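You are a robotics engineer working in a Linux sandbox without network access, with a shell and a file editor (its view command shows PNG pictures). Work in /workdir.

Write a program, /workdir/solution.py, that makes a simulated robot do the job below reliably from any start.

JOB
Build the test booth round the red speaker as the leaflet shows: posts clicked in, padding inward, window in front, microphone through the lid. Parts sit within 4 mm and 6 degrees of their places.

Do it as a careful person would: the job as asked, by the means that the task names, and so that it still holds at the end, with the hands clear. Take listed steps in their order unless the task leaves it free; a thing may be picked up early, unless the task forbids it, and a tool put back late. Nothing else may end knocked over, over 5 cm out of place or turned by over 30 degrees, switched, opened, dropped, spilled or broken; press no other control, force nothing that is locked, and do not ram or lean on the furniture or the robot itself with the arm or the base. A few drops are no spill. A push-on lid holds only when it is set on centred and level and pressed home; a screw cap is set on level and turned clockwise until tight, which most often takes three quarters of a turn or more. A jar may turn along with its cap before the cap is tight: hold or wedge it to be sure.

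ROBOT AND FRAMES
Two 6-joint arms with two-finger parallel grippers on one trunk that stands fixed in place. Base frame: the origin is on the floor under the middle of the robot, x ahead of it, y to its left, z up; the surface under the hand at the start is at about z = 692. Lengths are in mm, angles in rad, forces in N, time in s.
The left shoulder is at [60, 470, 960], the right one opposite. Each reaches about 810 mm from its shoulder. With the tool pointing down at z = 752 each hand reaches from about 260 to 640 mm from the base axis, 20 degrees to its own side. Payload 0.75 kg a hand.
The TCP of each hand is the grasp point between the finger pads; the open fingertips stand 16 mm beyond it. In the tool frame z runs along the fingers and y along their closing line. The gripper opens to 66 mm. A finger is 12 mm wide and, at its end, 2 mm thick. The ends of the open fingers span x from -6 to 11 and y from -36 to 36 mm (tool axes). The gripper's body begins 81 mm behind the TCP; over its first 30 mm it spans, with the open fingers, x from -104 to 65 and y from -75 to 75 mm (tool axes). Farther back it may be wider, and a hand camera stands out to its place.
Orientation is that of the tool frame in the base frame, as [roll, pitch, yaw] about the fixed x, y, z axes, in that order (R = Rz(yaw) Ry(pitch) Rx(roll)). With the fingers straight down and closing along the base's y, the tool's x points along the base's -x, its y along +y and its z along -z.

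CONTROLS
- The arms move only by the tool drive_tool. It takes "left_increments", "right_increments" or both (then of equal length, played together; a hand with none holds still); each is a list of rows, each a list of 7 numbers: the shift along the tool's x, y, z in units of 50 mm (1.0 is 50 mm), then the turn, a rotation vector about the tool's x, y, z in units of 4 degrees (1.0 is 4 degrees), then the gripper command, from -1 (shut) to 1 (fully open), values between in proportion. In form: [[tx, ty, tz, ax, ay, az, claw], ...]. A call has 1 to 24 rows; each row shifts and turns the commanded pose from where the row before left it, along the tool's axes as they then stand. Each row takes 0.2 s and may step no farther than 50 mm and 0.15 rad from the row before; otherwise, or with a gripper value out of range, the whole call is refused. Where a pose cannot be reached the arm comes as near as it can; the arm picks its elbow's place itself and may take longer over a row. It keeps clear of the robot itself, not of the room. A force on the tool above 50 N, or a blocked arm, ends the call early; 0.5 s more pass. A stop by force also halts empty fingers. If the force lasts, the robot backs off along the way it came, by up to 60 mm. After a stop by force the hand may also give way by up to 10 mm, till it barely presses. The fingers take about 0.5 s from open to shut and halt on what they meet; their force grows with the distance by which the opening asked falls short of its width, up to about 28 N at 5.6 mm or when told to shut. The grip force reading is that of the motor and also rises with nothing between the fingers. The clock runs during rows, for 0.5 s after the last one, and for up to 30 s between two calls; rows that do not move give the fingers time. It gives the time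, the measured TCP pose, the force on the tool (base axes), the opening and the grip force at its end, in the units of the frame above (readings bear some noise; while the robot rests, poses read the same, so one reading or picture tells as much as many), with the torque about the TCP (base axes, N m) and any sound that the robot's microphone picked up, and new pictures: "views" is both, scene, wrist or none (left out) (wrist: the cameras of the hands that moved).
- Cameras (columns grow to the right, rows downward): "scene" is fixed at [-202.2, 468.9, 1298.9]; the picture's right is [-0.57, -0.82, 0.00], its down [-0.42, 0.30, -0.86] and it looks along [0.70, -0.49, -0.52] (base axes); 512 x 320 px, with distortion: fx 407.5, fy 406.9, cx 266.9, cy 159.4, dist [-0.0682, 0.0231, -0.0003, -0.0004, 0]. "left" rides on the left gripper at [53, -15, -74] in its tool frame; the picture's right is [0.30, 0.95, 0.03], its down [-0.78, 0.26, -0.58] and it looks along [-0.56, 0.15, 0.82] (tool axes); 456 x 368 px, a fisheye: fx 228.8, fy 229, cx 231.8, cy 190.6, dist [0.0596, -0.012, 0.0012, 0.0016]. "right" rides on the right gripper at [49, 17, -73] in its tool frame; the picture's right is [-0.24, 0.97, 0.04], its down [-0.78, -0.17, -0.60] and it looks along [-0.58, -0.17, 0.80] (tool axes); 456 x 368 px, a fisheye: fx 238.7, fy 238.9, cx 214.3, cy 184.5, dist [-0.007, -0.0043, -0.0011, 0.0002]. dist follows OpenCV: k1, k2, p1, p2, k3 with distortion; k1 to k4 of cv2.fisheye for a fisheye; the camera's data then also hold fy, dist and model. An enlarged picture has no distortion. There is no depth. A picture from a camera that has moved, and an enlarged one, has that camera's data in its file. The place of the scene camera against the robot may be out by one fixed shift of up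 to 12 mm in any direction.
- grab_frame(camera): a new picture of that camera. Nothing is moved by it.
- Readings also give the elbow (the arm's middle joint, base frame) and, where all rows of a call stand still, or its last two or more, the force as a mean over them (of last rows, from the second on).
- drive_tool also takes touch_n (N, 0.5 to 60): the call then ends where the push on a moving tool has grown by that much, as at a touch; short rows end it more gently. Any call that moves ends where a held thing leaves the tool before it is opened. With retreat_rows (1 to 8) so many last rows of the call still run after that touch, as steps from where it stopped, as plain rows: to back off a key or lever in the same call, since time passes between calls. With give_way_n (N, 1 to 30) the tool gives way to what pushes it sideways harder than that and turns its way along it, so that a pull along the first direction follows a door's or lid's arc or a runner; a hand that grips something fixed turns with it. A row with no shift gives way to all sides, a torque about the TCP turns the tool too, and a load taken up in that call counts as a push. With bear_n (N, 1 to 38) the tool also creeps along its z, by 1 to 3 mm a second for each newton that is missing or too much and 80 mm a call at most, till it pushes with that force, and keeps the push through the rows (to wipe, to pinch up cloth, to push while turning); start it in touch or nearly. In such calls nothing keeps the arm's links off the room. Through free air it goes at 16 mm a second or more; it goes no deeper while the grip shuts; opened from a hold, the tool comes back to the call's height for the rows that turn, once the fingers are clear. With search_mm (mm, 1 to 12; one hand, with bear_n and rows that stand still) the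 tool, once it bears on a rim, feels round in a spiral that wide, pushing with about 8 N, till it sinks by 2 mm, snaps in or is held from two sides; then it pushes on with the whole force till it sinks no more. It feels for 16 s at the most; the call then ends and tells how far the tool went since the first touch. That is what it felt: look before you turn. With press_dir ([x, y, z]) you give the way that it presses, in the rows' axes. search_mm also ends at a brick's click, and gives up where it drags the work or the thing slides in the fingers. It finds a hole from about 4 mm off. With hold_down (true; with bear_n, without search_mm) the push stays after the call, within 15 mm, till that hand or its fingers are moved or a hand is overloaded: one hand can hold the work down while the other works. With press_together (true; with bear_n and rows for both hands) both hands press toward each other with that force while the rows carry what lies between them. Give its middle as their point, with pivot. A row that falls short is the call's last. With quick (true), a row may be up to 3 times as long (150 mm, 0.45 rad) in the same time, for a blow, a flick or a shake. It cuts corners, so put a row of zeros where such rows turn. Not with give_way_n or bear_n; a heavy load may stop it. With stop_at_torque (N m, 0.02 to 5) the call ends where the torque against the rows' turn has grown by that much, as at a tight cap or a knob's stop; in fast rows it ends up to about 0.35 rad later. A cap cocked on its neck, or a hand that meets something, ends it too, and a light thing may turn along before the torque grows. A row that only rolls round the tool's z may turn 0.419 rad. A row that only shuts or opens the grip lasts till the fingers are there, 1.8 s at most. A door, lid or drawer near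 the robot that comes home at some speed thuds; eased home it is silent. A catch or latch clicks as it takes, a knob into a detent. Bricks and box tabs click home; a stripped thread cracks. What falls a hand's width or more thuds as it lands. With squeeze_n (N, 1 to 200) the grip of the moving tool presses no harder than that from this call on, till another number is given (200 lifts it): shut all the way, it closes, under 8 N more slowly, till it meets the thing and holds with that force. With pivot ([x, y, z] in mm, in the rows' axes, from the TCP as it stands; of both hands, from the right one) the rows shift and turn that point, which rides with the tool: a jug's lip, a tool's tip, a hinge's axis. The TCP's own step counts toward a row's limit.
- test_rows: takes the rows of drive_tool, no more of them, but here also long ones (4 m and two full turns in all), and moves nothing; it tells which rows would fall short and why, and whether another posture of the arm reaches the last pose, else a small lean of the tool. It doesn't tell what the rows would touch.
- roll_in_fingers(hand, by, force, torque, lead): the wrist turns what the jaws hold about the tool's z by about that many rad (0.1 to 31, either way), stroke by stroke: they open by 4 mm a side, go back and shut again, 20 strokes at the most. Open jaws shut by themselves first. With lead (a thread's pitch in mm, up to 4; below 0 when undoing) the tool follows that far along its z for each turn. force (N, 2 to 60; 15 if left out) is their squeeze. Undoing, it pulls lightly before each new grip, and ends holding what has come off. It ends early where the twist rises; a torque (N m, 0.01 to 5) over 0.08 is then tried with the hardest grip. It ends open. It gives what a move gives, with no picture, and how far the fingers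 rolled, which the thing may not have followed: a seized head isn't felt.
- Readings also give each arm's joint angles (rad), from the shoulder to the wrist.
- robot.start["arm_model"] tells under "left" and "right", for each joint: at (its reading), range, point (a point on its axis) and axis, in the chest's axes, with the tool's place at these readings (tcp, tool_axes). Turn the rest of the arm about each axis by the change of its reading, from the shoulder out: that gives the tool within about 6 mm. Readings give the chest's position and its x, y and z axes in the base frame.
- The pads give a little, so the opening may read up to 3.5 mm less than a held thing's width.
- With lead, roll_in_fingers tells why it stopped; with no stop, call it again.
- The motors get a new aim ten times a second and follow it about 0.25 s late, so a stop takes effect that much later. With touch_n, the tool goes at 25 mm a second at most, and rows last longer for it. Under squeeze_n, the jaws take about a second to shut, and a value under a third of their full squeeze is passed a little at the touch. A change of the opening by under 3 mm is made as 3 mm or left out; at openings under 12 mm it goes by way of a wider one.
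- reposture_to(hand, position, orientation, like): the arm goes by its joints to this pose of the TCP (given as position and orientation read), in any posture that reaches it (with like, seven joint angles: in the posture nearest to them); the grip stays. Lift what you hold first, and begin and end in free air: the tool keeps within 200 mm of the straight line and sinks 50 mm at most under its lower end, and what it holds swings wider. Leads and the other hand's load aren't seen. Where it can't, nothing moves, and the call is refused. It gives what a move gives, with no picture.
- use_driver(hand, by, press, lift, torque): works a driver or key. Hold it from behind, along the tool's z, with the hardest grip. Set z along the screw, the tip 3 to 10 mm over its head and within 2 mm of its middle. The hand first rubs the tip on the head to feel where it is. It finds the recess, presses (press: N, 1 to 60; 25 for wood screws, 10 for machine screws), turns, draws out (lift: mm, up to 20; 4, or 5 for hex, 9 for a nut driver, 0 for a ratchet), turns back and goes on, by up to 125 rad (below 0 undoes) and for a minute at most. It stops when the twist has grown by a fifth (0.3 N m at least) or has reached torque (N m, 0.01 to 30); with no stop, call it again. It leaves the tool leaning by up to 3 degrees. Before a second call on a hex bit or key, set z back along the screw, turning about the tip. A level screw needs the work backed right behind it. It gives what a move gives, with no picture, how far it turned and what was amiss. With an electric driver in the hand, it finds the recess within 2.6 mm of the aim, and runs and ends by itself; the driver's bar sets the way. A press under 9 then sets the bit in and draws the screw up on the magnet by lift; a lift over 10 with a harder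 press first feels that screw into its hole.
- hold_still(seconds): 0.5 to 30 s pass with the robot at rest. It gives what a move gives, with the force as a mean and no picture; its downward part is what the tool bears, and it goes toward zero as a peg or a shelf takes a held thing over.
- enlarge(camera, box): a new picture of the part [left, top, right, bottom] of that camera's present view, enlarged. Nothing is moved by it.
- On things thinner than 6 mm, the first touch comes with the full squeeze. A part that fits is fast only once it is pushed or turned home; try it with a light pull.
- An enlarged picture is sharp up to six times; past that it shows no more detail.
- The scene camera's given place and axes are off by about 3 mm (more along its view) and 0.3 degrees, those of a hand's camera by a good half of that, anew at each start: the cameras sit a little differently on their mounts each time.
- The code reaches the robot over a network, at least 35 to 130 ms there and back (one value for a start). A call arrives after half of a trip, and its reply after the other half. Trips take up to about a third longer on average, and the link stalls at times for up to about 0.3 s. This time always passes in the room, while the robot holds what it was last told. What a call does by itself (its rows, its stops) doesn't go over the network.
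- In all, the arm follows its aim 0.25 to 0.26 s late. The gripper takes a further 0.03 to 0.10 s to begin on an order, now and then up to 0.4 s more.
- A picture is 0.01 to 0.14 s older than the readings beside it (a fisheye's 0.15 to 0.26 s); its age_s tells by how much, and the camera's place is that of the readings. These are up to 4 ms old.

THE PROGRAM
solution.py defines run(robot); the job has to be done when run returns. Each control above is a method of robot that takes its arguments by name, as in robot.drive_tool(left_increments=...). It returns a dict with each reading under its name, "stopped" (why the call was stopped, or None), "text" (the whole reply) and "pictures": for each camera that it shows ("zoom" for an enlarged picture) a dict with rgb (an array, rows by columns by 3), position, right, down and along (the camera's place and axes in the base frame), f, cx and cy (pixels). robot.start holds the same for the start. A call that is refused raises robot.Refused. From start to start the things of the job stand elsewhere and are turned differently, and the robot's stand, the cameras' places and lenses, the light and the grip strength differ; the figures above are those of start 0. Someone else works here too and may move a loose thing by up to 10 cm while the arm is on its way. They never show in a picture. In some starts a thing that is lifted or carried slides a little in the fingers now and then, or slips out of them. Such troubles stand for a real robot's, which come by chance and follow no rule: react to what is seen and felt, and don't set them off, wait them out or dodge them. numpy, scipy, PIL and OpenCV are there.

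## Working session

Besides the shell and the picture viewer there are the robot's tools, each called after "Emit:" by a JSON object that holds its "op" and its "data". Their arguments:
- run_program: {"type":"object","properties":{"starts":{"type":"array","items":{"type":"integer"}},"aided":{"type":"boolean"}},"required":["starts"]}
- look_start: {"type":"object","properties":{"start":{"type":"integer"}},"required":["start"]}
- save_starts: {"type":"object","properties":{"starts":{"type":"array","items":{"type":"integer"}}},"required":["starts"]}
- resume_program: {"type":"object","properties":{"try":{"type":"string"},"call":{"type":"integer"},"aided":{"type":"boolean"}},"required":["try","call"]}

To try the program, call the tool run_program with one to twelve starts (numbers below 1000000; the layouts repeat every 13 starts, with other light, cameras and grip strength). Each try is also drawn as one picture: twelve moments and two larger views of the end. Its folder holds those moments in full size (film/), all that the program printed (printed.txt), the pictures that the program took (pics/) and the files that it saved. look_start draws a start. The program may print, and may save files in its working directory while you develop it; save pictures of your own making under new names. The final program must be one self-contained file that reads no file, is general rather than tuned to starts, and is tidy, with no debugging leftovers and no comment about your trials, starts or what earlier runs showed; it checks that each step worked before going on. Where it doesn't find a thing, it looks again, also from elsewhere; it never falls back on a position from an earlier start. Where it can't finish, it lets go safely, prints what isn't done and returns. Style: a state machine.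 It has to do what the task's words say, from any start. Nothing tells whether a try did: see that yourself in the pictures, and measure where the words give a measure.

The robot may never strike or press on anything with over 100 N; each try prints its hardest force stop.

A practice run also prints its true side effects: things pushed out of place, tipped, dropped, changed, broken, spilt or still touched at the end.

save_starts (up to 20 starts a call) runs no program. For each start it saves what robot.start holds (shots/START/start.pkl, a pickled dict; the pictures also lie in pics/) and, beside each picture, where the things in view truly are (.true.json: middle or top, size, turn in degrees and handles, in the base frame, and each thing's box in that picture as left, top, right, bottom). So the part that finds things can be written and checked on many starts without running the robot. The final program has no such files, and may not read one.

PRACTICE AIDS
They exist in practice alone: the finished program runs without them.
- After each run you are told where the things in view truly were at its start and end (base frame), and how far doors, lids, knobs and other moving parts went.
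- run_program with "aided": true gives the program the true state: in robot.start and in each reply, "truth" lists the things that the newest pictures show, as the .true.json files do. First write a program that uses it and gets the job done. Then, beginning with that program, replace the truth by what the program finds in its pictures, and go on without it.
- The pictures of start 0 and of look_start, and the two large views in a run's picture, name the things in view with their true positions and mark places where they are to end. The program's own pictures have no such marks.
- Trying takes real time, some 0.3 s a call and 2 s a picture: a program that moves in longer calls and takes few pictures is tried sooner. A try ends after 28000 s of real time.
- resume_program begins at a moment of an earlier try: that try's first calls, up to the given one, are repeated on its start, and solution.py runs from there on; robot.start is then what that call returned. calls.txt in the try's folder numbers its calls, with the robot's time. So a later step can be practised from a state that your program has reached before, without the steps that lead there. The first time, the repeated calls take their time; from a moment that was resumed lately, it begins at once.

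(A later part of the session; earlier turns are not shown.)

```bash
cd /workdir && cat exp/lib1.py exp/lib2.py exp/lib3.py; head -c 600 exp/laydata.py; echo; cat replay.py dev.py; ls runs/023_start77 | head -30; ls runs/023_start77 | wc -l
```

```text
import pickle, time, traceback
np.set_printoptions(precision=2,suppress=True,linewidth=170)
class Log:
    def __init__(s,robot):
        s.r=robot; s.start=robot.start; s.Refused=robot.Refused; s.f=open('log.pkl','wb'); s.truth={}; s.put(('start',{},s.pack(robot.start))); s.n=0
    def put(s,x): pickle.dump(x,s.f); s.f.flush()
    def pack(s,r):
        r=dict(r); r['pictures']={c:dict(p,rgb=cv2.imencode('.png',p['rgb'])[1]) for c,p in r.get('pictures',{}).items()}
        if 'truth' in r: s.last_truth=r['truth']
        return r
    def __getattr__(s,n):
        f=getattr(s.r,n)
        def g(**k):
            try: r=f(**k)
            except s.Refused as e: s.note('refused',(n,k,str(e))); P('REFUSED',n,s.n,str(e)[:200]); raise
            s.n+=1; s.put((n,k,s.pack(r)))
            if r.get('heard') or r.get('stopped'): P('  call',s.n,'heard',r.get('heard'),'stopped',r.get('stopped'))
            return r
        return g
    def note(s,name,v): s.put(('note',name,v))
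def things(T,name): return [t for t in T if t['name']==name]
def run(robot):
    try: main(Log(robot))
    except Exception as e: P(traceback.format_exc()); print('EXC',repr(e))
def true_scale(T):
    g=lambda n:[t for t in T if t['name']==n][0]['size']
    s=(g('booth base')[0]+g('wall rack')[0]+g('wall rack')[1]+g('clear window')[0]+g('sample block')[0])/(190+240+280+120+90)
    h=(g('corner post')[2]+g('clear window')[2]+g('measuring microphone')[2]+g('red speaker')[2])/(115+100+96+48)
    return np.array([s,s,h])
def draw(fit,k=0,text=None):
    m=fit.marks[k]; a=sum(len(x.rows) for x in fit.marks[:k]); ok=fit.agreed[a:a+len(m.rows)]
    im=np.ascontiguousarray(m.picture.rgb[:,:,::-1].astype(np.uint8))
    for p,o in zip(m.in_picture()[0],ok):
        cv2.circle(im,tuple(np.round(p*16).astype(int)),13,(0,255,255) if o else (255,0,255),-1,cv2.LINE_AA,4)
    if text: cv2.putText(im,text,(3,im.shape[0]-8),0,0.45,(0,0,0),3); cv2.putText(im,text,(3,im.shape[0]-8),0,0.45,(255,255,255),1)
    return im
FITS=[0]
_locate=Bench.locate
def nameof(t): return getattr(getattr(t,'kind',None),'name',getattr(t,'name','?'))
def locate(self,things,pictures,*a,**k):
    t=time.process_time(); before=things[0].world(); ok=_locate(self,things,pictures,*a,**k); f=self.fit; FITS[0]+=1
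    sv=self.belief.saved(); f.set(f.state); D=inv(before)@things[0].world()
    txt='%s %.2f/%d all %.2f chi %.0f'%(nameof(things[0]),f.match(things[0]),(f.owner==0).sum(),f.match(),f.state@f.state)
    for i in range(len(f.marks)): cv2.imwrite('f%03d_%d.jpg'%(FITS[0],i),draw(f,i,txt))
    if not f.marks: cv2.imwrite('f%03d_0.jpg'%FITS[0],pictures[0].rgb[:,:,::-1].astype(np.uint8))
    self.belief.restore(sv)
    P('  fit',FITS[0],'ok' if ok else 'FAILED',txt,'HELD'*isinstance(things[0].parent,Hand),D[:3,3].round(1),(rotvec(D[:3,:3])/DEG).round(1),'call',self.arms[0].robot.n)
    return ok
Bench.locate=locate
DBG=open('dbg.txt','w')
def P(*a): print(*a,file=DBG,flush=True)
def offs(part,pl,turn):
    D=inv(pl.world())@part.world()@inv(turn); return np.r_[D[:3,3],rotvec(D[:3,:3])/DEG].round(1)
def seed(b,T,rng):
    sc=true_scale(T); B=b.belief; parts=[]
    tb=things(T,'booth base')[0]; z0=tb['foot_top_z'][0]
    b.table.put(None,pose((0,0,z0)),(0,0,3,0,0,0))
    for t in sorted(T,key=lambda t:t['name']!='wall rack'):
        n=t['name']; c=np.array(t['centre']); y=t['yaw']*DEG
        at=lambda yy=0: upright([c[0],c[1],0],y+yy); sp=(2,2,.5,.1,.1,1.5)
        if n=='booth base': o=b.base=Node(B,base_shape(),b.table,at(),(3,3,0,0,0,1),(0,0,BASE_HIGH)); o.name='base'
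        elif n=='wall rack': o=b.rack=Node(B,slab_shape(RACK_HIGH),b.table,at(np.pi/2),(3,3,0,0,0,1),(0,0,RACK_HIGH)); o.name='rack'
        elif n=='lid board': o=b.board=Node(B,slab_shape(BOARD_HIGH),b.table,at(np.pi/2),(3,3,0,0,0,1),(0,0,BOARD_HIGH))
        elif n=='test booth leaflet': o=Node(B,bulk_shape((4,230),0,305),b.table,at(np.pi/2)@pose((-100*sc[0],0,0),about_y(30*DEG)))
        else:
            K,z={'sample block':(BLOCK,7),'red speaker':(SPEAKER,7),'booth lid':(LID,7),'measuring microphone':(MICROPHONE,7),'corner post':(POST,26),'clear window':(WINDOW,3.6),'padded wall':(WALL,3.6)}[n]
            loc=at() if K is not WALL else at(np.pi)@pose([0,-6*sc[0]-1.7,0],rot(-X*t['tilt']*DEG))
            if K in(POST,WALL,WINDOW): o=Part(B,K,b.rack,inv(b.rack.local)@loc,sp if K is POST else (2,2,.5,.7,.1,1.5),(0,0,z-RACK_HIGH))
            else: o=Part(B,K,b.table,loc,sp,(0,0,z))
            parts.append(o)
        b.things.append(o)
    return parts
def layout_of(robot):
    return [t for t in LAY.values() if all(any(np.abs(np.subtract(w['centre'],u['centre'])[:2]).max()<3 for w in things(t,u['name'])) for u in robot.start['truth'] if things(t,u['name']))][0]
def describe(p): return '%.1f '%p.cost+' '.join('%s%d@%s'%(h.arm.side[0].upper(),round(np.arctan2(-h.grasp.axes[2,0],-h.grasp.axes[2,2])/DEG),h.grasp.point[[0,2]].round()) for h in p.holds)
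class _Pk(pickle.Pickler):
    def persistent_id(s,o):
        if isinstance(o,Log): return 'robot'
        if isinstance(o,type) and globals().get(o.__name__) is o and o.__module__==Log.__module__: return o.__name__
        if isinstance(o,Kind): return [k for k,v in globals().items() if v is o][0]
def dump(name,obj):
    with open(name,'wb') as f: _Pk(f,protocol=1).dump(obj)
_seek=Scout.seek
def seek(self,group,camera,picture,area,rests=None,**k):
    FITS[0]+=1; picture.known_slopes={}; rgb=picture.rgb; picture.rgb=rgb.astype(np.uint8); f0=self.bench.__dict__.pop('fit',None)
    dump('s%03d.pkl'%FITS[0],(self,group,picture,area,rests)); picture.rgb=rgb
    t=time.process_time(); ok=_seek(self,group,camera,picture,area,rests,**k); f=getattr(self.bench,'fit',None)
    txt='seek %s none'%nameof(group[0])
    if f is not None and f.marks:
        sv=self.belief.saved(); f.set(f.state)
        txt='seek %s %.2f/%d all %.2f chi %.0f'%(nameof(group[0]),f.match(group[0]),(f.owner==0).sum(),f.match(),f.state@f.state)
        cv2.imwrite('f%03d_0.jpg'%FITS[0],draw(f,0,txt)); self.belief.restore(sv)
    else: cv2.imwrite('f%03d_0.jpg'%FITS[0],picture.rgb[:,:,::-1].astype(np.uint8))
    P('  seek',FITS[0],'found' if ok else 'FAILED',txt,group[0].at().round(),round(yaw_of(group[0].world())/DEG),'%.1fs'%(time.process_time()-t),'call',self.bench.arms[0].robot.n)
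    return ok
Scout.seek=seek
def compare(b):
    base=[t for t in b.things if nameof(t)=='base'][0]
    T=min(LAY.values(),key=lambda T:norm((things(T,'booth base')[0]['centre']-base.at())*(1,1,.3))); sc=true_scale(T)
    N={'base':'booth base','rack':'wall rack','board':'lid board','sample block':'sample block','speaker':'red speaker','lid':'booth lid','microphone':'measuring microphone','post':'corner post','window':'clear window','padded wall':'padded wall','leaflet':'test booth leaflet'}
    P('  truesize',sc[1:]*100-100); out=[]; d0=(base.at()-things(T,'booth base')[0]['centre'])[:2]
    for t in b.things:
        n=nameof(t)
        if n in N and things(T,N[n]):
            c=t.at(t.shape.ball()[0]); u=min(things(T,N[n]),key=lambda u:norm(u['centre']-c)); d=norm((c-u['centre'])[:2]-d0)
            y=wrap(yaw_of(t.world())/DEG-u['yaw']-{'rack':90,'board':90,'leaflet':90,'padded wall':180}.get(n,0),360 if n=='base' else 360/len(t.kind.turns))*(not t.kind.round)
            P('  cmp',n,round(d,1),round(y,1),'' if t.parent is b.table else apply(inv(t.parent.world()),t.at())/t.scale)
            if d>(35 if n=='leaflet' else 4) or abs(y)>3: out.append('%s %.0f %.0f'%(n,d,y))
        elif n=='holder': P('  cmp holder',apply(inv(t.parent.world()),t.at())/t.scale)
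    print('survey',b.arms[0].robot.n,'cpu %.0f'%time.process_time(),len(b.things),d0.round(),(b.belief.scale-sc)[1:]*100,out)

_choose=Job.choose
def choose(self):
    keep=self.refused; self.refused=self.plan=self.shifting=None; self.bench.__dict__.pop('fit',None)
    dump('j%04d.pkl'%self.arms[0].robot.n,(self,RANDOM.bit_generator.state)); self.refused=keep
    return _choose(self)
Job.choose=choose
LAY={0: [{'name': 'booth base', 'centre': [424.0, -31.0, 704.0], 'size': [169.0, 169.0, 23.0], 'yaw': -170.0, 'tilt': 0, 'foot_top_z': [692.0, 715.0], 'box': [153, 75, 290, 202]}, {'name': 'sample block', 'centre': [378.0, -322.0, 706.0], 'size': [80.0, 50.0, 14.0], 'yaw': 102.0, 'tilt': 0, 'foot_top_z': [699.0, 713.0], 'box': [48, 131, 90, 174]}, {'name': 'red speaker', 'centre': [362.0, -248.0, 722.0], 'size': [45.0, 45.0, 45.0], 'yaw': 171.0, 'tilt': 0, 'foot_top_z': [699.0, 745.0], 'box': [72, 122, 109, 158]}, {'name': 'clear window', 'centre': [304.0, 230.0, 743.0], 'size': [107.0, 4.0, 9
# replay.py SOLUTION RUN START : replays logged replies; returns namespace
import pickle,glob,os,sys,cv2,numpy as np,types
class End(BaseException): pass
class Rep:
    class Refused(Exception): pass
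    def __init__(s,d,stop=None):
        f=open(d+'/log.pkl','rb'); s.L=[]
        try:
            while True: s.L.append(pickle.load(f))
        except (EOFError,pickle.UnpicklingError): pass
        s.start=s.un(s.L[0][2]); s.i=1; s.n=0; s.stop=stop
    def un(s,r): return dict(r,pictures={c:dict(p,rgb=cv2.imdecode(p['rgb'],1)) for c,p in r['pictures'].items()})
    def __getattr__(s,n):
        def g(**k):
            if s.i>=len(s.L) or s.n==s.stop: raise End()
            a,b,r=s.L[s.i]; s.i+=1
            if a=='note': raise s.Refused(r[2])
            assert a==n,(a,n,s.n); s.n+=1; s.args=b; return s.un(r)
        return g
def prepare(sol,run,start,stop=None,edits=()):
    d=glob.glob('/workdir/runs/%03d_start%s'%(run,start))[0]; src=open('/workdir/'+sol).read()
    for a,b in zip(edits[::2],edits[1::2]):
        assert a in src,a; src=src.replace(a,b)
    os.makedirs('/tmp/rp',exist_ok=True); os.chdir('/tmp/rp')
    m=types.ModuleType('sol'); sys.modules['sol']=m; exec(compile(src,sol,'exec'),m.__dict__); m.dump=lambda *a:None
    return m,Rep(d,stop)
def go(m,r):
    job=m.Job(r)
    try: job.run()
    except End: pass
    return job
import pickle,sys,glob,time,json,os
for _f in sorted(glob.glob('/workdir/src/[a-y]_*.py')): exec(compile(open(_f).read(),_f,'exec'))
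from tile import tile
np.set_printoptions(precision=2,suppress=True,linewidth=170)
def rundir(n,s='*'): return glob.glob('/workdir/runs/%03d_start%s'%(int(n),s))[0]
def load(n,s='*'):
    f=open(rundir(n,s)+'/log.pkl','rb'); out=[]
    try:
        while True: out.append(pickle.load(f))
    except (EOFError,pickle.UnpicklingError): pass
    return out[0] if isinstance(out[0],list) else out
def truth_of(log):
    T={}
    for n,k,r in log:
        if n!='note':
            for t in r.get('truth',[]): T[t['name'],tuple(t['centre'])]=t
    return list(T.values())
def true_scale(T):
    g=lambda n:[t for t in T if t['name']==n][0]['size']
    s=(g('booth base')[0]+g('wall rack')[0]+g('wall rack')[1]+g('clear window')[0]+g('sample block')[0])/(190+240+280+120+90)
    h=(g('corner post')[2]+g('clear window')[2]+g('measuring microphone')[2]+g('red speaker')[2])/(115+100+96+48)
    return np.array([s,s,h])

def unpack(p): return Picture(dict(p,rgb=cv2.imdecode(p['rgb'],1)))
def reading(r,side): return pose(r[side+'_position'],Rotation.from_euler('xyz',r[side+'_orientation']).as_matrix())
exec(open('/workdir/exp/laydata.py').read())
def P(*a): pass
class _Un(pickle.Unpickler):
    def persistent_load(s,k): return None if k=='robot' else globals()[k]
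def undump(f): return _Un(open(f,'rb')).load()
def things(T,name): return [t for t in T if t['name']==name]
calls.txt
dbg.txt
f001_0.jpg
f002_0.jpg
f003_0.jpg
f004_0.jpg
f005_0.jpg
f006_0.jpg
f007_0.jpg
f008_0.jpg
f009_0.jpg
f010_0.jpg
f011_0.jpg
f012_0.jpg
f013_0.jpg
f014_0.jpg
f015_0.jpg
f016_0.jpg
f017_0.jpg
f018_0.jpg
f019_0.jpg
f020_0.jpg
f021_0.jpg
f022_0.jpg
f023_0.jpg
f024_0.jpg
f025_0.jpg
f026_0.jpg
f027_0.jpg
f028_0.jpg
389
```

```bash
cd /workdir && python3 sm.py 23; cat src/c_shapes.py
```

```text
58 L6: blo#115 R10@8 e0.9/1 | spe#157 R0@32 e1.2/0 | pos#194 L40@72 e1.1/1 | pos#240 R20@72 e0.4/0 | pos#283 R30@72 e0.1/0 | pos#327 R0@72 e0.1/0 | pos#374 R60@72 e0.1/0 | wal#420 L40@88 R50@89 slid-4.8 slid3.1 e3.1/1 | wal#489 L60@90 R0@84 slid-4.9 slid3.3 e0.5/1 | wal#560 L80@91 R20@86 e0.7/1 | win#629 R40@76 slid-3.1 e1.5/2 | lid#679 R0@25 | !!the base is not where it was 701  | !!the left arm finds no viewpoint 712  e1.0/0 | mic#756 R10@70 e0.8/0
67 L2: blo#106 R10@8 e1.2/0 | spe#149 R10@32 slid-8.3 e1.6/0 | pos#190 L50@92 e0.1/0 | pos#236 L30@72 e0.4/0 | pos#281 R50@92 e0.1/0 | pos#326 L10@72 e0.2/0 | shift base post right [-25. -7.] -8 now [-22. -12.] -10 | wal#403 L30@88 e0.5/0 | wal#450 L30@88 e0.5/0 | wal#499 L60@90 R30@88 e1.6/1 | win#567 L60@78 R0@72 | REF e0.9/1 | lid#638 R10@25 e0.8/0 | mic#681 R10@70 e0.8/0
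68 L3: blo#107 R30@10 e0.5/0 | spe#167 R30@32 e0.4/0 | pos#204 L10@72 e1.3/1 | pos#252 L30@92 e0.4/0 | pos#300 L30@72 e0.1/0 | pos#345 R40@92 e0.3/0 | pos#394 L0@72 e0.4/0 | shift base post right [-35. -8.] -7 now [-35. -13.] -9 | wal#471 L30@88 slid-3.2 e1.4/1 | wal#519 L10@85 e1.5/1 | wal#569 L20@86 e0.6/0 | win#617 L-40@76 R30@76 e0.6/0 | lid#689 R20@25 e0.5/0 | mic#732 R20@84 e1.2/0
69 L4: blo#96 R10@8 slid-3.2 e0.6/1 | spe#141 R0@32 e1.9/0 | pos#182 L40@92 e0.9/0 | pos#247 R0@72 e0.2/0 | pos#293 R10@72 e0.7/0 | pos#337 R30@72 e0.6/0 | wal#382 R40@88 e0.8/1 | wal#431 L60@90 R0@84 slid-6.7 e1.0/0 | wal#496 L60@90 R0@84 e1.1/0 | win#564 R30@76 e1.1/1 | lid#612 R0@25 e1.4/0 | mic#656 R0@70 e1.0/0
72 L7: blo#101 R10@8 e1.0/0 | spe#171 R10@32 e0.6/0 | pos#208 L40@92 e0.4/0 | pos#267 R40@92 e0.6/0 | pos#311 R30@72 e0.3/0 | pos#357 R10@72 e0.2/0 | pos#401 L50@72 e0.1/0 | shift base post right [-34. -20.] -17 now [-34. -19.] -17 | wal#482 L40@88 R50@89 e1.6/0 | wal#549 L50@89 R0@84 e0.6/0 | wal#618 L70@91 R10@85 e2.1/1 | win#688 L60@78 R30@76 e1.0/1 | lid#755 R10@25 e0.6/1 | mic#800 R20@70 e1.1/0
73 L8: blo#114 R10@8 e0.6/0 | spe#168 R0@32 e1.8/1 | pos#207 L10@72 e0.1/0 | pos#267 L0@72 e0.1/0 | pos#312 L0@72 e0.3/0 | pos#369 L0@72 e0.1/0 | wal#414 L20@86 e1.0/0 | wal#464 L0@84 e2.1/1 | wal#513 L0@84 e0.5/0 | win#561 L0@72 e1.4/1 | lid#610 R0@25 e0.7/0 | mic#653 R10@70 e1.4/0
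75 L10: blo#135 R10@8 e0.2/0 | spe#178 R10@32 e0.6/0 | pos#217 R60@72 e0.5/0 | pos#274 L50@72 e0.2/0 | pos#317 L20@72 e0.2/0 | pos#360 L50@72 e0.3/0 | shift base post left [-16. 18.] 2 now [-14. 19.] 3 | wal#430 L40@88 e0.2/0 | wal#481 L60@90 R30@88 e1.2/1 | wal#552 L60@90 R0@84 e0.2/0 | win#622 L30@76 e3.0/1 | lid#676 R10@25 | ?call 690 heard None stopped stopped (right hand): the held thing left  | !!the right arm was stopped: stopped (right hand): the 690 | lid#705 R10@25 e0.8/0 | mic#749 R20@70 e0.9/0
77 L12: blo#121 R10@8 e0.8/1 | spe#162 R0@32 e0.6/0 | pos#210 R50@72 e0.3/0 | shift rack post left [-22. -5.] -3 now [-20. -5.] -3 | pos#282 R50@72 e0.2/0 | pos#325 R20@72 e0.2/0 | pos#369 R10@72 e0.4/0 | wal#416 R40@88 e0.2/0 | wal#464 L80@91 R20@86 e0.4/1 | wal#531 L60@90 R0@84 e10.3/1 e3.1/1 | win#605 R40@76 e1.2/0 | wal#651 R0@84 e3.9/1 e2.9/1 | lid#708 R0@25 e1.6/0 | mic#751 R10@70 e0.9/1
78 L0: blo#106 R10@8 e0.8/0 | spe#149 R10@32 slid-7.5 | !!the speaker does not show in the hand 184  slid7.4 slid-6.8 e1.7/0 | pos#219 L20@72 slid-12.6 e0.3/0 | pos#281 L10@72 slid-3.9 slid3.9 e0.5/0 | pos#354 L0@72 e0.1/0 | pos#401 R30@72 e0.4/0 | wal#450 L30@88 e2.2/1 | wal#497 L10@85 e0.8/0 | wal#548 L60@90 R0@84 e2.1/0 | win#619 L10@73 e0.5/1 | lid#667 R10@25 e0.5/0 | mic#709 R10@70 e0.7/0
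83 L5: blo#95 R10@8 e0.9/1 | spe#136 R10@32 | !!the speaker slipped 153  | ?call 154 heard None stopped stopped in row 1 (right hand): the held th | !!the left arm was stopped: stopped in row 1 (right ha 154 | spe#169 R10@32 e0.6/0 | pos#207 R60@72 | REF e0.3/1 | pos#394 L30@72 e0.1/0 | pos#438 L40@92 R70@32 e0.3/1 | pos#504 R40@72 e0.6/0 | shift base post right [-32. -19.] -5 now [-30. -21.] -5 | shift rack padded wall left [-26. 2.] 4 now [-26. 3.] 4 | wal#610 L50@89 e1.0/1 | wal#660 L50@89 R40@88 e1.5/1 | wal#725 L60@90 R0@84 e3.3/2 | win#794 L60@78 R30@76 slid-11.6 slid-11.7 slid-4.9 e0.4/1 | lid#864 R10@25 e0.8/0 | mic#911 R20@70 | !!the base is not where it was 934  e1.1/0

# ---------------------------------------------------------------- shapes of the parts
# Proportions of the kit. Its true size is these times a width and a height factor found in the pictures.

BASE_HALF, BASE_HIGH, BASE_SIDE = 95.0, 24.1, 22.8
SOCKET_AT, SOCKET_HALF = 66.1, 7.4
POCKET_HALF, POCKET_DEEP = (45.9, 28.85), 5.0
BLOCK_HALF, BLOCK_HIGH = (44.8, 27.8), 14.8
SPEAKER_RADIUS, SPEAKER_HIGH = 24.8, 48.0
POST_HALF, POST_CORE, POST_SLOT, POST_HIGH = 9.9, 4.72, 3.26, 101.7
PEG_HALF, PEG_LONG = 6.5, 13.0
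POST_SEAT, LID_SEAT, MIC_SEAT = 0.7, 96.3, 86.6
WALL_HALF, WALL_THICK, WALL_HIGH = 59.6, 4.8, 100.0
PAD_HALF, PAD_THICK, PAD_FOOT, PAD_TOP = 48.0, 12.0, 24.0, 82.0
LID_HALF, LID_HIGH, COLLAR_RADIUS, COLLAR_TOP, BORE_RADIUS = 80.35, 10.9, 16.8, 35.0, 7.5
MIC_RADIUS, MIC_HIGH, STEM_RADIUS, STEM_LONG = 10.9, 96.2, 6.1, 46.2
CAP_RADIUS, CAP_FOOT = 9.0, 92.0
RACK_HALF, RACK_HIGH, RACK_FLOOR = (140.25, 120.2), 25.7, 3.6
RACK_ROW, POST_LINE, PANE_LINE = (-100.0, -34.0, 32.0, 98.0), -75.0, 50.0
BOARD_HIGH, HOLDER_RADIUS, HOLDER_HIGH = 7.0, 16.0, 28.3
LABEL_HALF = 60.0
LEAFLET_SQUARE, LEAFLET_HALF, LEAFLET_ASIDE, LEAFLET_FOOT, LEAFLET_TOP = 36.5, 225.0, 107.0, -43.0, 262.0

CORNERS = np.array([(-1, -1), (1, -1), (1, 1), (-1, 1)], float)

# How log colour changes from outside an edge to inside it; ANY takes every change.
ANY = (0.0, 0.0, 0.0)
DARK = (-0.45, -0.4, -0.3)
LIGHT = (0.4, 0.4, 0.35)
GREEN = (-1.0, 1.1, -0.15)
BLUE = (-1.5, 0.45, 1.05)
RED = (0.9, -0.8, -0.1)
ORANGE = (1.0, -0.3, -0.5)
WOOD = (0.8, 0.1, -1.0)


class Shape:
    """Edges to look for, convex solids that hide them and boxes to keep clear of. z is up."""

    def __init__(self):
        self.edges = []     # ends, normals of the two faces, their widths, tints as outline and as crease
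        self.drums = []     # radius, foot, top, tint
        self.solids = []    # corner points, plane normals, plane offsets
        self.boxes = []     # middle, half size
        self.low, self.high = np.full(3, np.inf), np.full(3, -np.inf)

    def bulk(self, half, foot, top, middle=(0, 0)):
        self.boxes.append((np.array([*middle, (foot + top) / 2]), np.array([*half * np.ones(2), (top - foot) / 2])))

    def corners(self):
        return np.array(list(itertools.product(*zip(self.low, self.high))))

    def ball(self):
        return (self.low + self.high) / 2, norm(self.high - self.low) / 2

    def span(self, points):
        self.low, self.high = np.min([self.low, *points], axis=0), np.max([self.high, *points], axis=0)

    def edge(self, a, b, first, second, widths, outline, crease):
        self.edges.append(np.concatenate([a, b, first, second, widths, outline, crease]).astype(float))
        self.span([a, b])

    def solid(self, points):
        points = np.asarray(points, float)
        planes = np.unique(ConvexHull(points).equations.round(6), axis=0)
        self.solids.append((points, planes[:, :3], -planes[:, 3]))
        self.span(points)

    def cuboid(self, low, high):
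        self.solid([(x, y, z) for x in (low[0], high[0]) for y in (low[1], high[1]) for z in (low[2], high[2])])

    def rim(self, outline, z, up, widths, tint, crease, hole=False):
        """Level edges round an anticlockwise outline, at its top (up = 1) or its foot (up = -1)."""
        for a, b in zip(outline, np.roll(outline, -1, 0)):
            side = unit([b[1] - a[1], a[0] - b[0], 0]) * (-1 if hole else 1)
            self.edge([*a, z], [*b, z], Z * up, side, widths, tint, crease)

    def prism(self, outline, foot, top, tint, crease=ANY, footed=True, across=20.0):
        """Edges of an upright prism on an anticlockwise outline."""
        outline = np.asarray(outline, float)
        self.rim(outline, top, 1, (across, top - foot), tint, crease)
        if footed:
            self.rim(outline, foot, -1, (across, top - foot), tint, crease)
        for before, here, after in zip(np.roll(outline, 1, 0), outline, np.roll(outline, -1, 0)):
            a, b = here - before, after - here
            if a[0] * b[1] - a[1] * b[0] > 0:
                self.edge([*here, foot], [*here, top], unit([a[1], -a[0], 0]), unit([b[1], -b[0], 0]),
                          (norm(a), norm(b)), tint, ANY)

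    def box(self, half, foot, top, tint, crease=ANY, footed=True):
        self.prism(CORNERS * half, foot, top, tint, crease, footed, 2 * min(half))
        self.cuboid((-half[0], -half[1], foot), (*half, top))
        self.bulk(half, foot, top)

    def drum(self, radius, foot, top, tint, crease=ANY, footed=True, topped=True):
        if topped:
            self.rim(circle(radius), top, 1, (radius, top - foot), tint, crease)
        if footed:
            self.rim(circle(radius), foot, -1, (radius, top - foot), tint, crease)
        self.drums.append((radius, foot, top, tint))
        self.solid([(*p, z) for p in circle(radius * 0.99, 12) for z in (foot, top)])
        self.bulk(0.9 * radius, foot, top)


def circle(radius, sides=24):
    angles = np.arange(sides) * 2 * math.pi / sides
    return np.stack([np.cos(angles), np.sin(angles)], 1) * radius * (1.006 if sides == 24 else 1)


def base_shape():
    """Origin in the middle of the top face, x along the pocket."""
    shape = Shape()
    shape.prism(CORNERS * BASE_HALF, -BASE_SIDE, 0, DARK, LIGHT)
    for corner in CORNERS:
        shape.rim(corner * SOCKET_AT + CORNERS * SOCKET_HALF, 0, 1, (20, 60), LIGHT, LIGHT, hole=True)
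    shape.rim(CORNERS * POCKET_HALF, 0, 1, (20, POCKET_DEEP), -np.array(ORANGE), LIGHT, hole=True)
    for sign in (-1, 1):
        shape.cuboid((sign * POCKET_HALF[0], -BASE_HALF, -BASE_HIGH), (sign * BASE_HALF, BASE_HALF, 0))
        shape.cuboid((-BASE_HALF, sign * POCKET_HALF[1], -BASE_HIGH), (BASE_HALF, sign * BASE_HALF, 0))
    shape.bulk(BASE_HALF, -BASE_HIGH, 0)
    return shape


def block_shape():
    shape = Shape()
    shape.box(BLOCK_HALF, 0, BLOCK_HIGH, ANY)
    return shape


def speaker_shape():
    shape = Shape()
    shape.drum(SPEAKER_RADIUS, 0, SPEAKER_HIGH, RED)
    return shape


def post_shape():
    """Origin at the shoulder above the peg."""
    shape = Shape()
    h, c, s = POST_HALF, POST_CORE, POST_SLOT
    quarter = np.array([(h, -s), (c, -s), (c, s), (h, s), (h, h)])
    shape.prism(np.concatenate([quarter @ rot(Z * k * math.pi / 2)[:2, :2].T for k in range(4)]),
                0, POST_HIGH, ANY, across=h - s)
    shape.cuboid((-c, -c, 0), (c, c, POST_HIGH))
    for corner in CORNERS:
        shape.cuboid((*corner * s, 0), (*corner * h, POST_HIGH))
    shape.bulk(h, 0, POST_HIGH)
    shape.box((PEG_HALF, PEG_HALF), -PEG_LONG, 0, ANY)
    return shape


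def pane_shape(padded):
    """Origin in the middle of the lower edge, x along it, the padding toward +y."""
    shape = Shape()
    half = (WALL_HALF, WALL_THICK / 2)
    if padded:
        shape.box(half, 0, WALL_HIGH, GREEN)
        shape.cuboid((-PAD_HALF - 1, half[1], PAD_FOOT - 1), (PAD_HALF + 1, half[1] + PAD_THICK + 1, PAD_TOP + 1))
        shape.bulk((PAD_HALF, PAD_THICK / 2), PAD_FOOT, PAD_TOP, (0, half[1] + PAD_THICK / 2))
    else:
        shape.prism(CORNERS * half, 0, WALL_HIGH, BLUE, across=WALL_THICK)
        shape.bulk(half, 0, WALL_HIGH)
    return shape


def lid_shape():
    shape = Shape()
    shape.box((LID_HALF, LID_HALF), 0, LID_HIGH, GREEN, LIGHT)
    shape.drum(COLLAR_RADIUS, LID_HIGH, COLLAR_TOP, DARK)
    shape.rim(circle(BORE_RADIUS), COLLAR_TOP, 1, (9, 60), LIGHT, LIGHT, hole=True)
    return shape


def microphone_shape():
    """Origin at the tip of the stem."""
    shape = Shape()
    shape.drum(STEM_RADIUS, 0, STEM_LONG, ANY, topped=False)
    shape.drum(MIC_RADIUS, STEM_LONG, CAP_FOOT, ANY, topped=False)
    shape.rim(circle(MIC_RADIUS), CAP_FOOT, 1, (0.01, 60), ANY, ANY)
    shape.rim(circle(CAP_RADIUS), MIC_HIGH, 1, (CAP_RADIUS, 60), ANY, ANY)
    return shape


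def slab_shape(high):
    """The rack or the board: origin in the middle of the top face, x along the row of posts."""
    shape = Shape()
    shape.box(RACK_HALF, -high, 0, WOOD)
    return shape


def holder_shape():
    shape = Shape()
    shape.drum(HOLDER_RADIUS, 0, HOLDER_HIGH, ANY)
    shape.rim(circle(STEM_RADIUS + 0.8), HOLDER_HIGH, 1, (9, 60), LIGHT, LIGHT, hole=True)
    return shape


def leaflet_shape():
    """Origin in the middle of the dark square on the sheet, z up the sheet, x through it."""
    shape = Shape()
    square, tint = np.column_stack([np.zeros(4), CORNERS * LEAFLET_SQUARE]), np.multiply(DARK, 0.08)
    for a, b in zip(square, np.roll(square, -1, 0)):
        shape.edge(a, b, -X, unit(a + b), (99, 0), tint, tint)
    shape.cuboid((1, LEAFLET_ASIDE - LEAFLET_HALF, LEAFLET_FOOT), (4, LEAFLET_ASIDE + LEAFLET_HALF, LEAFLET_TOP))
    shape.bulk((6, LEAFLET_HALF + 8), LEAFLET_FOOT + 6, LEAFLET_TOP, (2, LEAFLET_ASIDE))
    return shape


def hand_shape(opening):
    """What a hand may hide, in the tool frame."""
    shape = Shape()
    for sign in (-1, 1):
        shape.solid([(side * x, sign * (opening / 2 + y), z) for z, x, thick in ((18, 7.5, 4), (-45, 31, 22), (-58, 36, 23))
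                     for side in (-1, 1) for y in (-1, thick)])
        shape.cuboid((-25, sign * opening / 2, -58), (25, sign * (opening / 2 + 22), -81))
    shape.cuboid((-24, -77, -110), (26, 77, -80))
    shape.cuboid((-32, -38, -230), (32, 38, -110))
    shape.cuboid((-125, -30, -155), (-32, 30, -110))
    return shape


def hand_balls(opening, camera):
    """Balls (x, y, z, radius) that fill a hand, in the tool frame; those of the fingers come first."""
    finger = ((4.5, 2, 15, 3), (6, 3, 6, 4.5), (8.5, 4.5, -6, 6), (11, 6.5, -18, 8), (14, 8.5, -32, 10),
              (21, 10, -53, 13), (6, 10, -50, 12), (13, 10, -72, 14))
    balls = [(side * x, sign * (opening / 2 + y), z, r) for x, y, z, r in finger for side in (-1, 1) for sign in (-1, 1)]
    balls += [(0, y, -98, 25) for y in (-58, -30, 0, 30, 58)] + [(24, y, -106, 15) for y in (-55, -20, 20, 55)]
    balls += [(*camera + (7, 0, -9), 17), (0, 0, -138, 42), (0, 0, -185, 44), (-50, 0, -135, 20), (-95, 0, -133, 38)]
    return np.array(balls, float)


FINGER_BALLS = 32
```

```bash
cd /workdir && awk '/call 207 /{f=1} /call 394 /{f=0} f' runs/023_start83/dbg.txt | cut -c1-190 | head -70; sed -n '228,240p' runs/023_start83/calls.txt | cut -c1-200
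```

```text
== post [-66.1 -66.1   0.7] call 207 1.6 R60@[ 0. 72.] [-7.66  3.6 ]
  fit 67 ok post 0.83/151 all 0.92 chi 12  [-0.3  0.8 -0.2] [-0.   0.   0.4] call 211
  fit 68 ok post 0.82/152 all 0.94 chi 5  [-0.  -0.2  0. ] [-0.   0.   0.1] call 214
   grasp [-0.01  0.1   0.28]
  fit 69 ok post 0.88/115 all 0.88 chi 1 HELD [-0.2  0.3  0.4] [0.8 0.1 0.1] call 224
 then 1.0 R60@[ 0. 72.]
  fit 70 ok base 0.97/211 all 0.93 chi 6  [0.2 0.1 0.2] [-0.   0.  -0.1] call 231
  fit 71 ok post 0.89/252 all 0.89 chi 3 HELD [-0.1 -0.3  0.1] [-0.4  0.2 -0. ] call 231
   seen [ 1.1 -0.1 43.  -0.  -0.4 -0.2] [43.09 42.96 43.09 42.96]
REFUSED reposture_to 235 it found no way there; nothing moved
   peck (0, 0) 9.9 [-0.2 -0.6 11.4 -0.3  0.1 -0. ] 13.4 [0.3 1.3 2.3]
REFUSED reposture_to 236 it found no way there; nothing moved
   peck (0, 0) 6.4 [-1.1 -0.1  7.2 -0.2  0.1 -0.2] 13.4 [ -7.1 -11.4   1.9]
  fit 72 ok base 0.97/227 all 0.90 chi 4  [ 0. -0.  0.] [-0.  0. -0.] call 240
  fit 73 ok post 0.92/223 all 0.92 chi 1 HELD [-0.1 -0.3  0.2] [-0.2  0.  -0.1] call 240
   seen [-0.5 -0.2  7.1 -0.2 -0.  -0.3] [7.18 7.16 7.12 7.11]
REFUSED reposture_to 240 it found no way there; nothing moved
   down [-1.  -0.2  7.3 -0.2  0.  -0.3] [-4.  -4.5  1.6]
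   push [-0.3  0.2  6.5 -0.2 -0.5 -0.4] [-3.1 -5.2 -1.2]
   push [-0.3  0.2  6.4 -0.2 -0.5 -0.3] [-6.2 -9.9  1.7]
   press 6 [-0.2 -0.3  6.7 -0.2 -0.5 -0.3] [ 1.  -1.4  0.4] False
   press 14 [-0.3  0.1  6.2 -0.3 -0.6 -0.3] [ 1.  -0.3  0.9] False
   press 22 [-0.3  0.1  6.2 -0.3 -0.6 -0.3] [ 0.8 -1.7  1. ] False
   press 30 [-0.3  0.1  6.2 -0.3 -0.6 -0.3] [ 1.7 -1.1  0.5] False
   press 38 [-0.2  0.2  6.1 -0.3 -0.6 -0.3] [ 1.1 -0.9  0.7] False
  fit 74 ok base 0.97/227 all 0.91 chi 2  [-0.1  0.   0. ] [-0.  0.  0.] call 252
  fit 75 ok post 0.90/222 all 0.90 chi 0 HELD [ 0.  0. -0.] [-0.1 -0.  -0. ] call 252
   seen [-0.1  0.2  6.1 -0.3 -0.8 -0.3] [6.25 6.01 6.14 5.9 ]
  fit 76 ok base 0.96/222 all 0.93 chi 2  [ 0.2 -0.   0. ] [0. 0. 0.] call 256
  fit 77 ok post 0.89/247 all 0.89 chi 2 HELD [0.1 0.3 0. ] [ 0.1 -0.  -0. ] call 256
   seen [-1.2 -1.  28.8 -0.5  0.3 -0.1] [28.78 28.89 28.63 28.74]
REFUSED reposture_to 262 it found no way there; nothing moved
   peck (0, 0) 9.9 [ 0.4 -0.  13.4  0.  -0.1 -0.1] 13.4 [2.1 2.6 2.2]
REFUSED reposture_to 263 it found no way there; nothing moved
   peck (0, 0) 6.4 [ 0.5 -0.6 12.3  0.  -0.1  0.1] 13.4 [1.  1.8 2.4]
  fit 78 ok base 0.96/224 all 0.91 chi 1  [-0.1  0.1 -0. ] [-0.   0.  -0.1] call 267
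  fit 79 ok post 0.88/230 all 0.88 chi 2 HELD [-0.2 -0.2 -0. ] [-0.1  0.1 -0. ] call 267
   seen [ 0.9 -0.9 12.4 -0.1 -0.1  0.1] [12.42 12.38 12.4  12.36]
  fit 80 ok base 0.96/220 all 0.92 chi 3  [-0.1  0.  -0. ] [-0.  0.  0.] call 271
  fit 81 ok post 0.87/245 all 0.87 chi 0 HELD [0.1 0.1 0. ] [ 0.2 -0.  -0. ] call 271
   seen [ 1.1 -0.6 27.8 -0.   0.1  0.1] [27.79 27.81 27.78 27.8 ]
   peck (0, 0) 9.9 [ 0.2 -0.7 11.8  0.  -0.1  0.2] 13.4 [ -7.4 -10.    2.1]
REFUSED reposture_to 281 it found no way there; nothing moved
   peck (0, 0) 6.4 [-1.3 -0.7 11.8 -0.4  0.4 -0.1] 13.4 [-2.9 -3.6  3.5]
  fit 82 ok base 0.96/222 all 0.91 chi 1  [ 0.1 -0.   0. ] [-0.  0. -0.] call 285
  fit 83 ok post 0.87/231 all 0.87 chi 1 HELD [-0.2 -0.2 -0. ] [-0.   0.1  0. ] call 285
   seen [-1.1 -1.  12.1 -0.4  0.4  0. ] [12.08 12.2  11.94 12.06]
  fit 84 ok base 0.98/223 all 0.93 chi 1  [ 0.1 -0.   0. ] [0. 0. 0.] call 289
  fit 85 ok post 0.84/246 all 0.84 chi 1 HELD [0.1 0.  0.1] [ 0.1 -0.  -0. ] call 289
   seen [-1.  -0.9 31.  -0.3  0.4 -0.2] [30.95 31.08 30.87 30.99]
REFUSED reposture_to 292 it found no way there; nothing moved
   peck [0.7 0. ] 9.9 [-0.8 -0.8 11.7 -0.2  0.3  0.2] 13.4 [0.8 1.1 2.2]
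REFUSED reposture_to 293 it found no way there; nothing moved
   peck [0.7 0. ] 6.4 [-0.8 -0.7 11.7 -0.1  0.3  0.1] 13.4 [1.7 1.3 2. ]
  fit 86 ok base 0.97/223 all 0.92 chi 1  [ 0. -0.  0.] [-0.  0. -0.] call 297
  fit 87 ok post 0.90/231 all 0.90 chi 1 HELD [-0.3 -0.3  0.2] [-0.   0.1 -0. ] call 297
   seen [-0.  -0.9 11.9 -0.3  0.3  0.1] [11.94 12.04 11.84 11.94]
  fit 88 ok base 0.84/222 all 0.82 chi 2  [-0.1 -0.   0. ] [0. 0. 0.] call 301
  fit 89 ok post 0.78/249 all 0.78 chi 7 HELD [ 1.1  2.6 -2.5] [ 0.6 -0.5 -0.1] call 301
   seen [-3.6 -0.8 29.7  0.2  1.2  0.1] [29.46 29.84 29.53 29.9 ]
   peck [0.22 0.67] 9.9 [ 1.  -0.2 11.1 -0.3  0.  -0.1] 13.4 [0.7 1.6 2.6]
   peck [0.22 0.67] 6.4 [-0.9 -0.3 10.5 -0.1  0.4  0.1] 13.4 [-8.6 -9.8  2.6]
  fit 90 ok base 0.97/223 all 0.91 chi 1  [-0. -0. -0.] [ 0.  0. -0.] call 309
  fit 91 ok post 0.87/243 all 0.87 chi 5 HELD [-0.9 -2.2  2.1] [-0.4  0.4 -0.1] call 309
   seen [ 1.1 -1.6 12.8 -0.8 -0.1 -0.3] [12.98 12.95 12.74 12.71]
  fit 92 ok base 0.98/219 all 0.92 chi 3  [ 0.1 -0.   0. ] [0. 0. 0.] call 313
  fit 93 ok post 0.89/249 all 0.89 chi 9 HELD [ 0.2 -0.2  0.3] [-0.1 -0.2 -0.2] call 313
   seen [ 0.2  0.6 27.5  0.2 -0.2 -0.2] [27.47 27.41 27.54 27.49]
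   peck [-0.57  0.41] 9.9 [-0.1  0.6 11.5  0.  -0.2 -0.1] 13.4 [-3.5 -5.8  4.2]
REFUSED reposture_to 317 it found no way there; nothing moved
228 351.5 s drive_tool
229 351.9 s enlarge
230 352.3 s enlarge
231 352.4 s enlarge
232 354.8 s reposture_to
233 355.6 s reposture_to
234 356.4 s reposture_to
235 357.2 s reposture_to
236 358.2 s drive_tool
237 359.3 s drive_tool
238 359.4 s enlarge
239 359.8 s enlarge
240 359.9 s enlarge
```

```bash
cd /workdir && awk '/call 531 /{f=1} /call 708 /{f=0} f' runs/023_start77/dbg.txt | cut -c1-170 | grep -v -E "peck|down|push|press"
```

```text
== padded wall [ 0.  66.1  0. ] call 531 4.4 L60@[42. 90.] R0@[-14.  84.] [ 0.01 -1.12]
  fit 129 ok padded wall 0.87/83 all 0.89 chi 2  [0.4 0.3 0.1] [0.1 0.  0. ] call 535
  fit 130 ok padded wall 0.89/88 all 0.89 chi 2  [-0.3  0.1  0. ] [0. 0. 0.] call 539
   grasp [0.66 0.27 0.18]
  fit 131 ok padded wall 1.00/73 all 1.00 chi 0 HELD [ 0.5  0.1 -0.6] [-0.1 -0.4 -0.2] call 547
 then 3.7 L60@[42. 90.] R0@[-14.  84.]
  fit 132 ok padded wall 0.98/96 all 0.98 chi 0 HELD [-0.3 -0.1  0.6] [0.  0.2 0.1] call 552
  fit 133 ok padded wall 0.92/65 all 0.92 chi 0 HELD [-0.   0.   0.2] [ 0.   0.1 -0. ] call 556
   grasp [-0.27  0.3  -0.11]
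  fit 134 ok padded wall 0.95/44 all 0.95 chi 0 HELD [-0.1  0.  -0.1] [0.  0.1 0.1] call 565
 then 0.1 R0@[-14.  84.]
  fit 135 ok base 0.88/114 all 0.89 chi 2  [ 0.1  0.1 -0.1] [ 0.  -0.  -0.1] call 572
  fit 136 ok padded wall 0.83/230 all 0.83 chi 1 HELD [-0.9 -0.   0.1] [-0.   0.4 -0.1] call 572
   seen [  1.    0.6 129.   -0.1  -0.1  -0.3] [128.89 128.87 129.01 129.  ]
  fit 137 ok base 0.85/163 all 0.91 chi 1  [ 0.  0. -0.] [-0. -0.  0.] call 584
  fit 138 ok padded wall 0.83/228 all 0.83 chi 1 HELD [0.2 0.1 0. ] [ 0.  -0.2 -0.1] call 584
   seen [ 0.9  0.2 92.5  0.1 -0.4 -0. ] [92.15 92.18 92.9  92.92]
  fit 139 ok base 0.78/292 all 0.91 chi 1  [ 0.  0. -0.] [-0. -0.  0.] call 601
  fit 140 ok padded wall 0.85/165 all 0.85 chi 6  [10.8  0.1  0.5] [-0.   1.1  0.4] call 601
 final [10.35  1.24] [10.33  0.51  0.51] True
  fit 141 ok base 0.98/114 all 0.84 chi 6  [ 0.1  0.  -0. ] [ 0. -0.  0.] call 605
  fit 142 ok padded wall 0.95/168 all 0.95 chi 5  [-0.8 -0.5  2.9] [-0.1  1.   0.3] call 605
 final [3.11 1.04] [-1.21 -0.09  2.87] True
== window [  0.  -66.1   0. ] call 605 1.4 R40@[14. 76.] [-0.05 -1.31]
  fit 143 ok window 0.92/89 all 0.96 chi 0  [0.3 0.2 0.1] [0.  0.  0.1] call 608
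  fit 144 ok window 0.89/89 all 0.94 chi 1  [-0.5  0.1  0.1] [-0.  0.  0.] call 612
   grasp [-0.19 -0.47  0.36]
  fit 145 ok window 0.79/70 all 0.79 chi 2 HELD [-2.5  1.1  0.1] [ 0.6  0.6 -0.5] call 620
 then 0.7 R40@[14. 76.]
  fit 146 ok base 0.89/72 all 0.88 chi 3  [-0. -0. -0.] [ 0.  -0.  -0.1] call 625
  fit 147 ok window 0.73/246 all 0.73 chi 11 HELD [ 0.8 -0.5  0.2] [-0.4 -0.4  0.2] call 625
   seen [ -0.1   1.5 130.7   0.2  -0.2   0.2] [130.55 130.57 130.89 130.91]
  fit 148 ok base 0.89/82 all 0.87 chi 2  [-0. -0. -0.] [0. 0. 0.] call 634
  fit 149 ok window 0.70/206 all 0.70 chi 4 HELD [ 0.2 -0.2 -0.1] [-0.1  0.   0.1] call 634
   seen [ 0.   0.7 90.5  0.1  0.1  0.1] [90.61 90.62 90.35 90.36]
  fit 150 ok base 0.96/102 all 0.90 chi 8  [0.3 0.  0.1] [-0.  0.  0.] call 651
  fit 151 ok window 0.90/78 all 0.90 chi 0  [-0.2 -0.4 -0.4] [ 0.   0.1 -0.4] call 651
 final [1.24 0.35] [ 1.14 -0.23 -0.42] True
== padded wall [ 0.  66.1  0. ] call 651 0.0 R0@[ 0. 84.] [-0.02 -1.46]
  fit 152 ok padded wall 0.90/123 all 0.89 chi 4  [1.3 0.2 0.1] [-0.  -0.   0.3] call 655
  fit 153 ok padded wall 0.88/118 all 0.89 chi 2  [-0.1 -0.1  0. ] [-0.   0.   0.1] call 659
   grasp [ 0.25 -0.48 -0.28]
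  fit 154 ok padded wall 0.90/48 all 0.90 chi 1 HELD [-0.7 -0.2 -2.8] [-0.1 -0.5  0.1] call 673
 then 0.0 R0@[ 0. 84.]
  fit 155 ok base 0.75/111 all 0.87 chi 2  [-0.2 -0.3  0.1] [-0. -0.  0.] call 678
  fit 156 ok padded wall 0.84/224 all 0.84 chi 1 HELD [-0.4 -0.   0.4] [-0.1  0.  -0.1] call 678
   seen [  1.4   0.5 128.3  -0.1  -0.1   0.1] [128.17 128.14 128.46 128.43]
  fit 157 ok base 0.72/135 all 0.87 chi 0  [-0. -0.  0.] [ 0. -0. -0.] call 687
  fit 158 ok padded wall 0.88/207 all 0.88 chi 0 HELD [0.1 0.  0.1] [-0.  -0.1  0. ] call 687
   seen [ 0.2  0.5 92.4  0.1 -0.1  0.1] [92.35 92.39 92.48 92.51]
  fit 159 ok base 0.68/161 all 0.87 chi 1  [0.1 0.1 0. ] [ 0. -0. -0.] call 704
  fit 160 ok padded wall 0.81/143 all 0.81 chi 2  [3.9 0.2 0.8] [-0.1 -1.2 -0.1] call 704
 final [3.87 1.2 ] [3.76 0.53 0.78] True
  fit 161 ok base 0.98/171 all 0.94 chi 1  [ 0.1  0.1 -0. ] [ 0. -0.  0.] call 708
  fit 162 ok padded wall 0.98/146 all 0.98 chi 6  [-1.6  1.2 -1.6] [ 0.2 -0.8 -0.2] call 708
 final [2.85 0.81] [-1.81  1.53 -1.58] True
```

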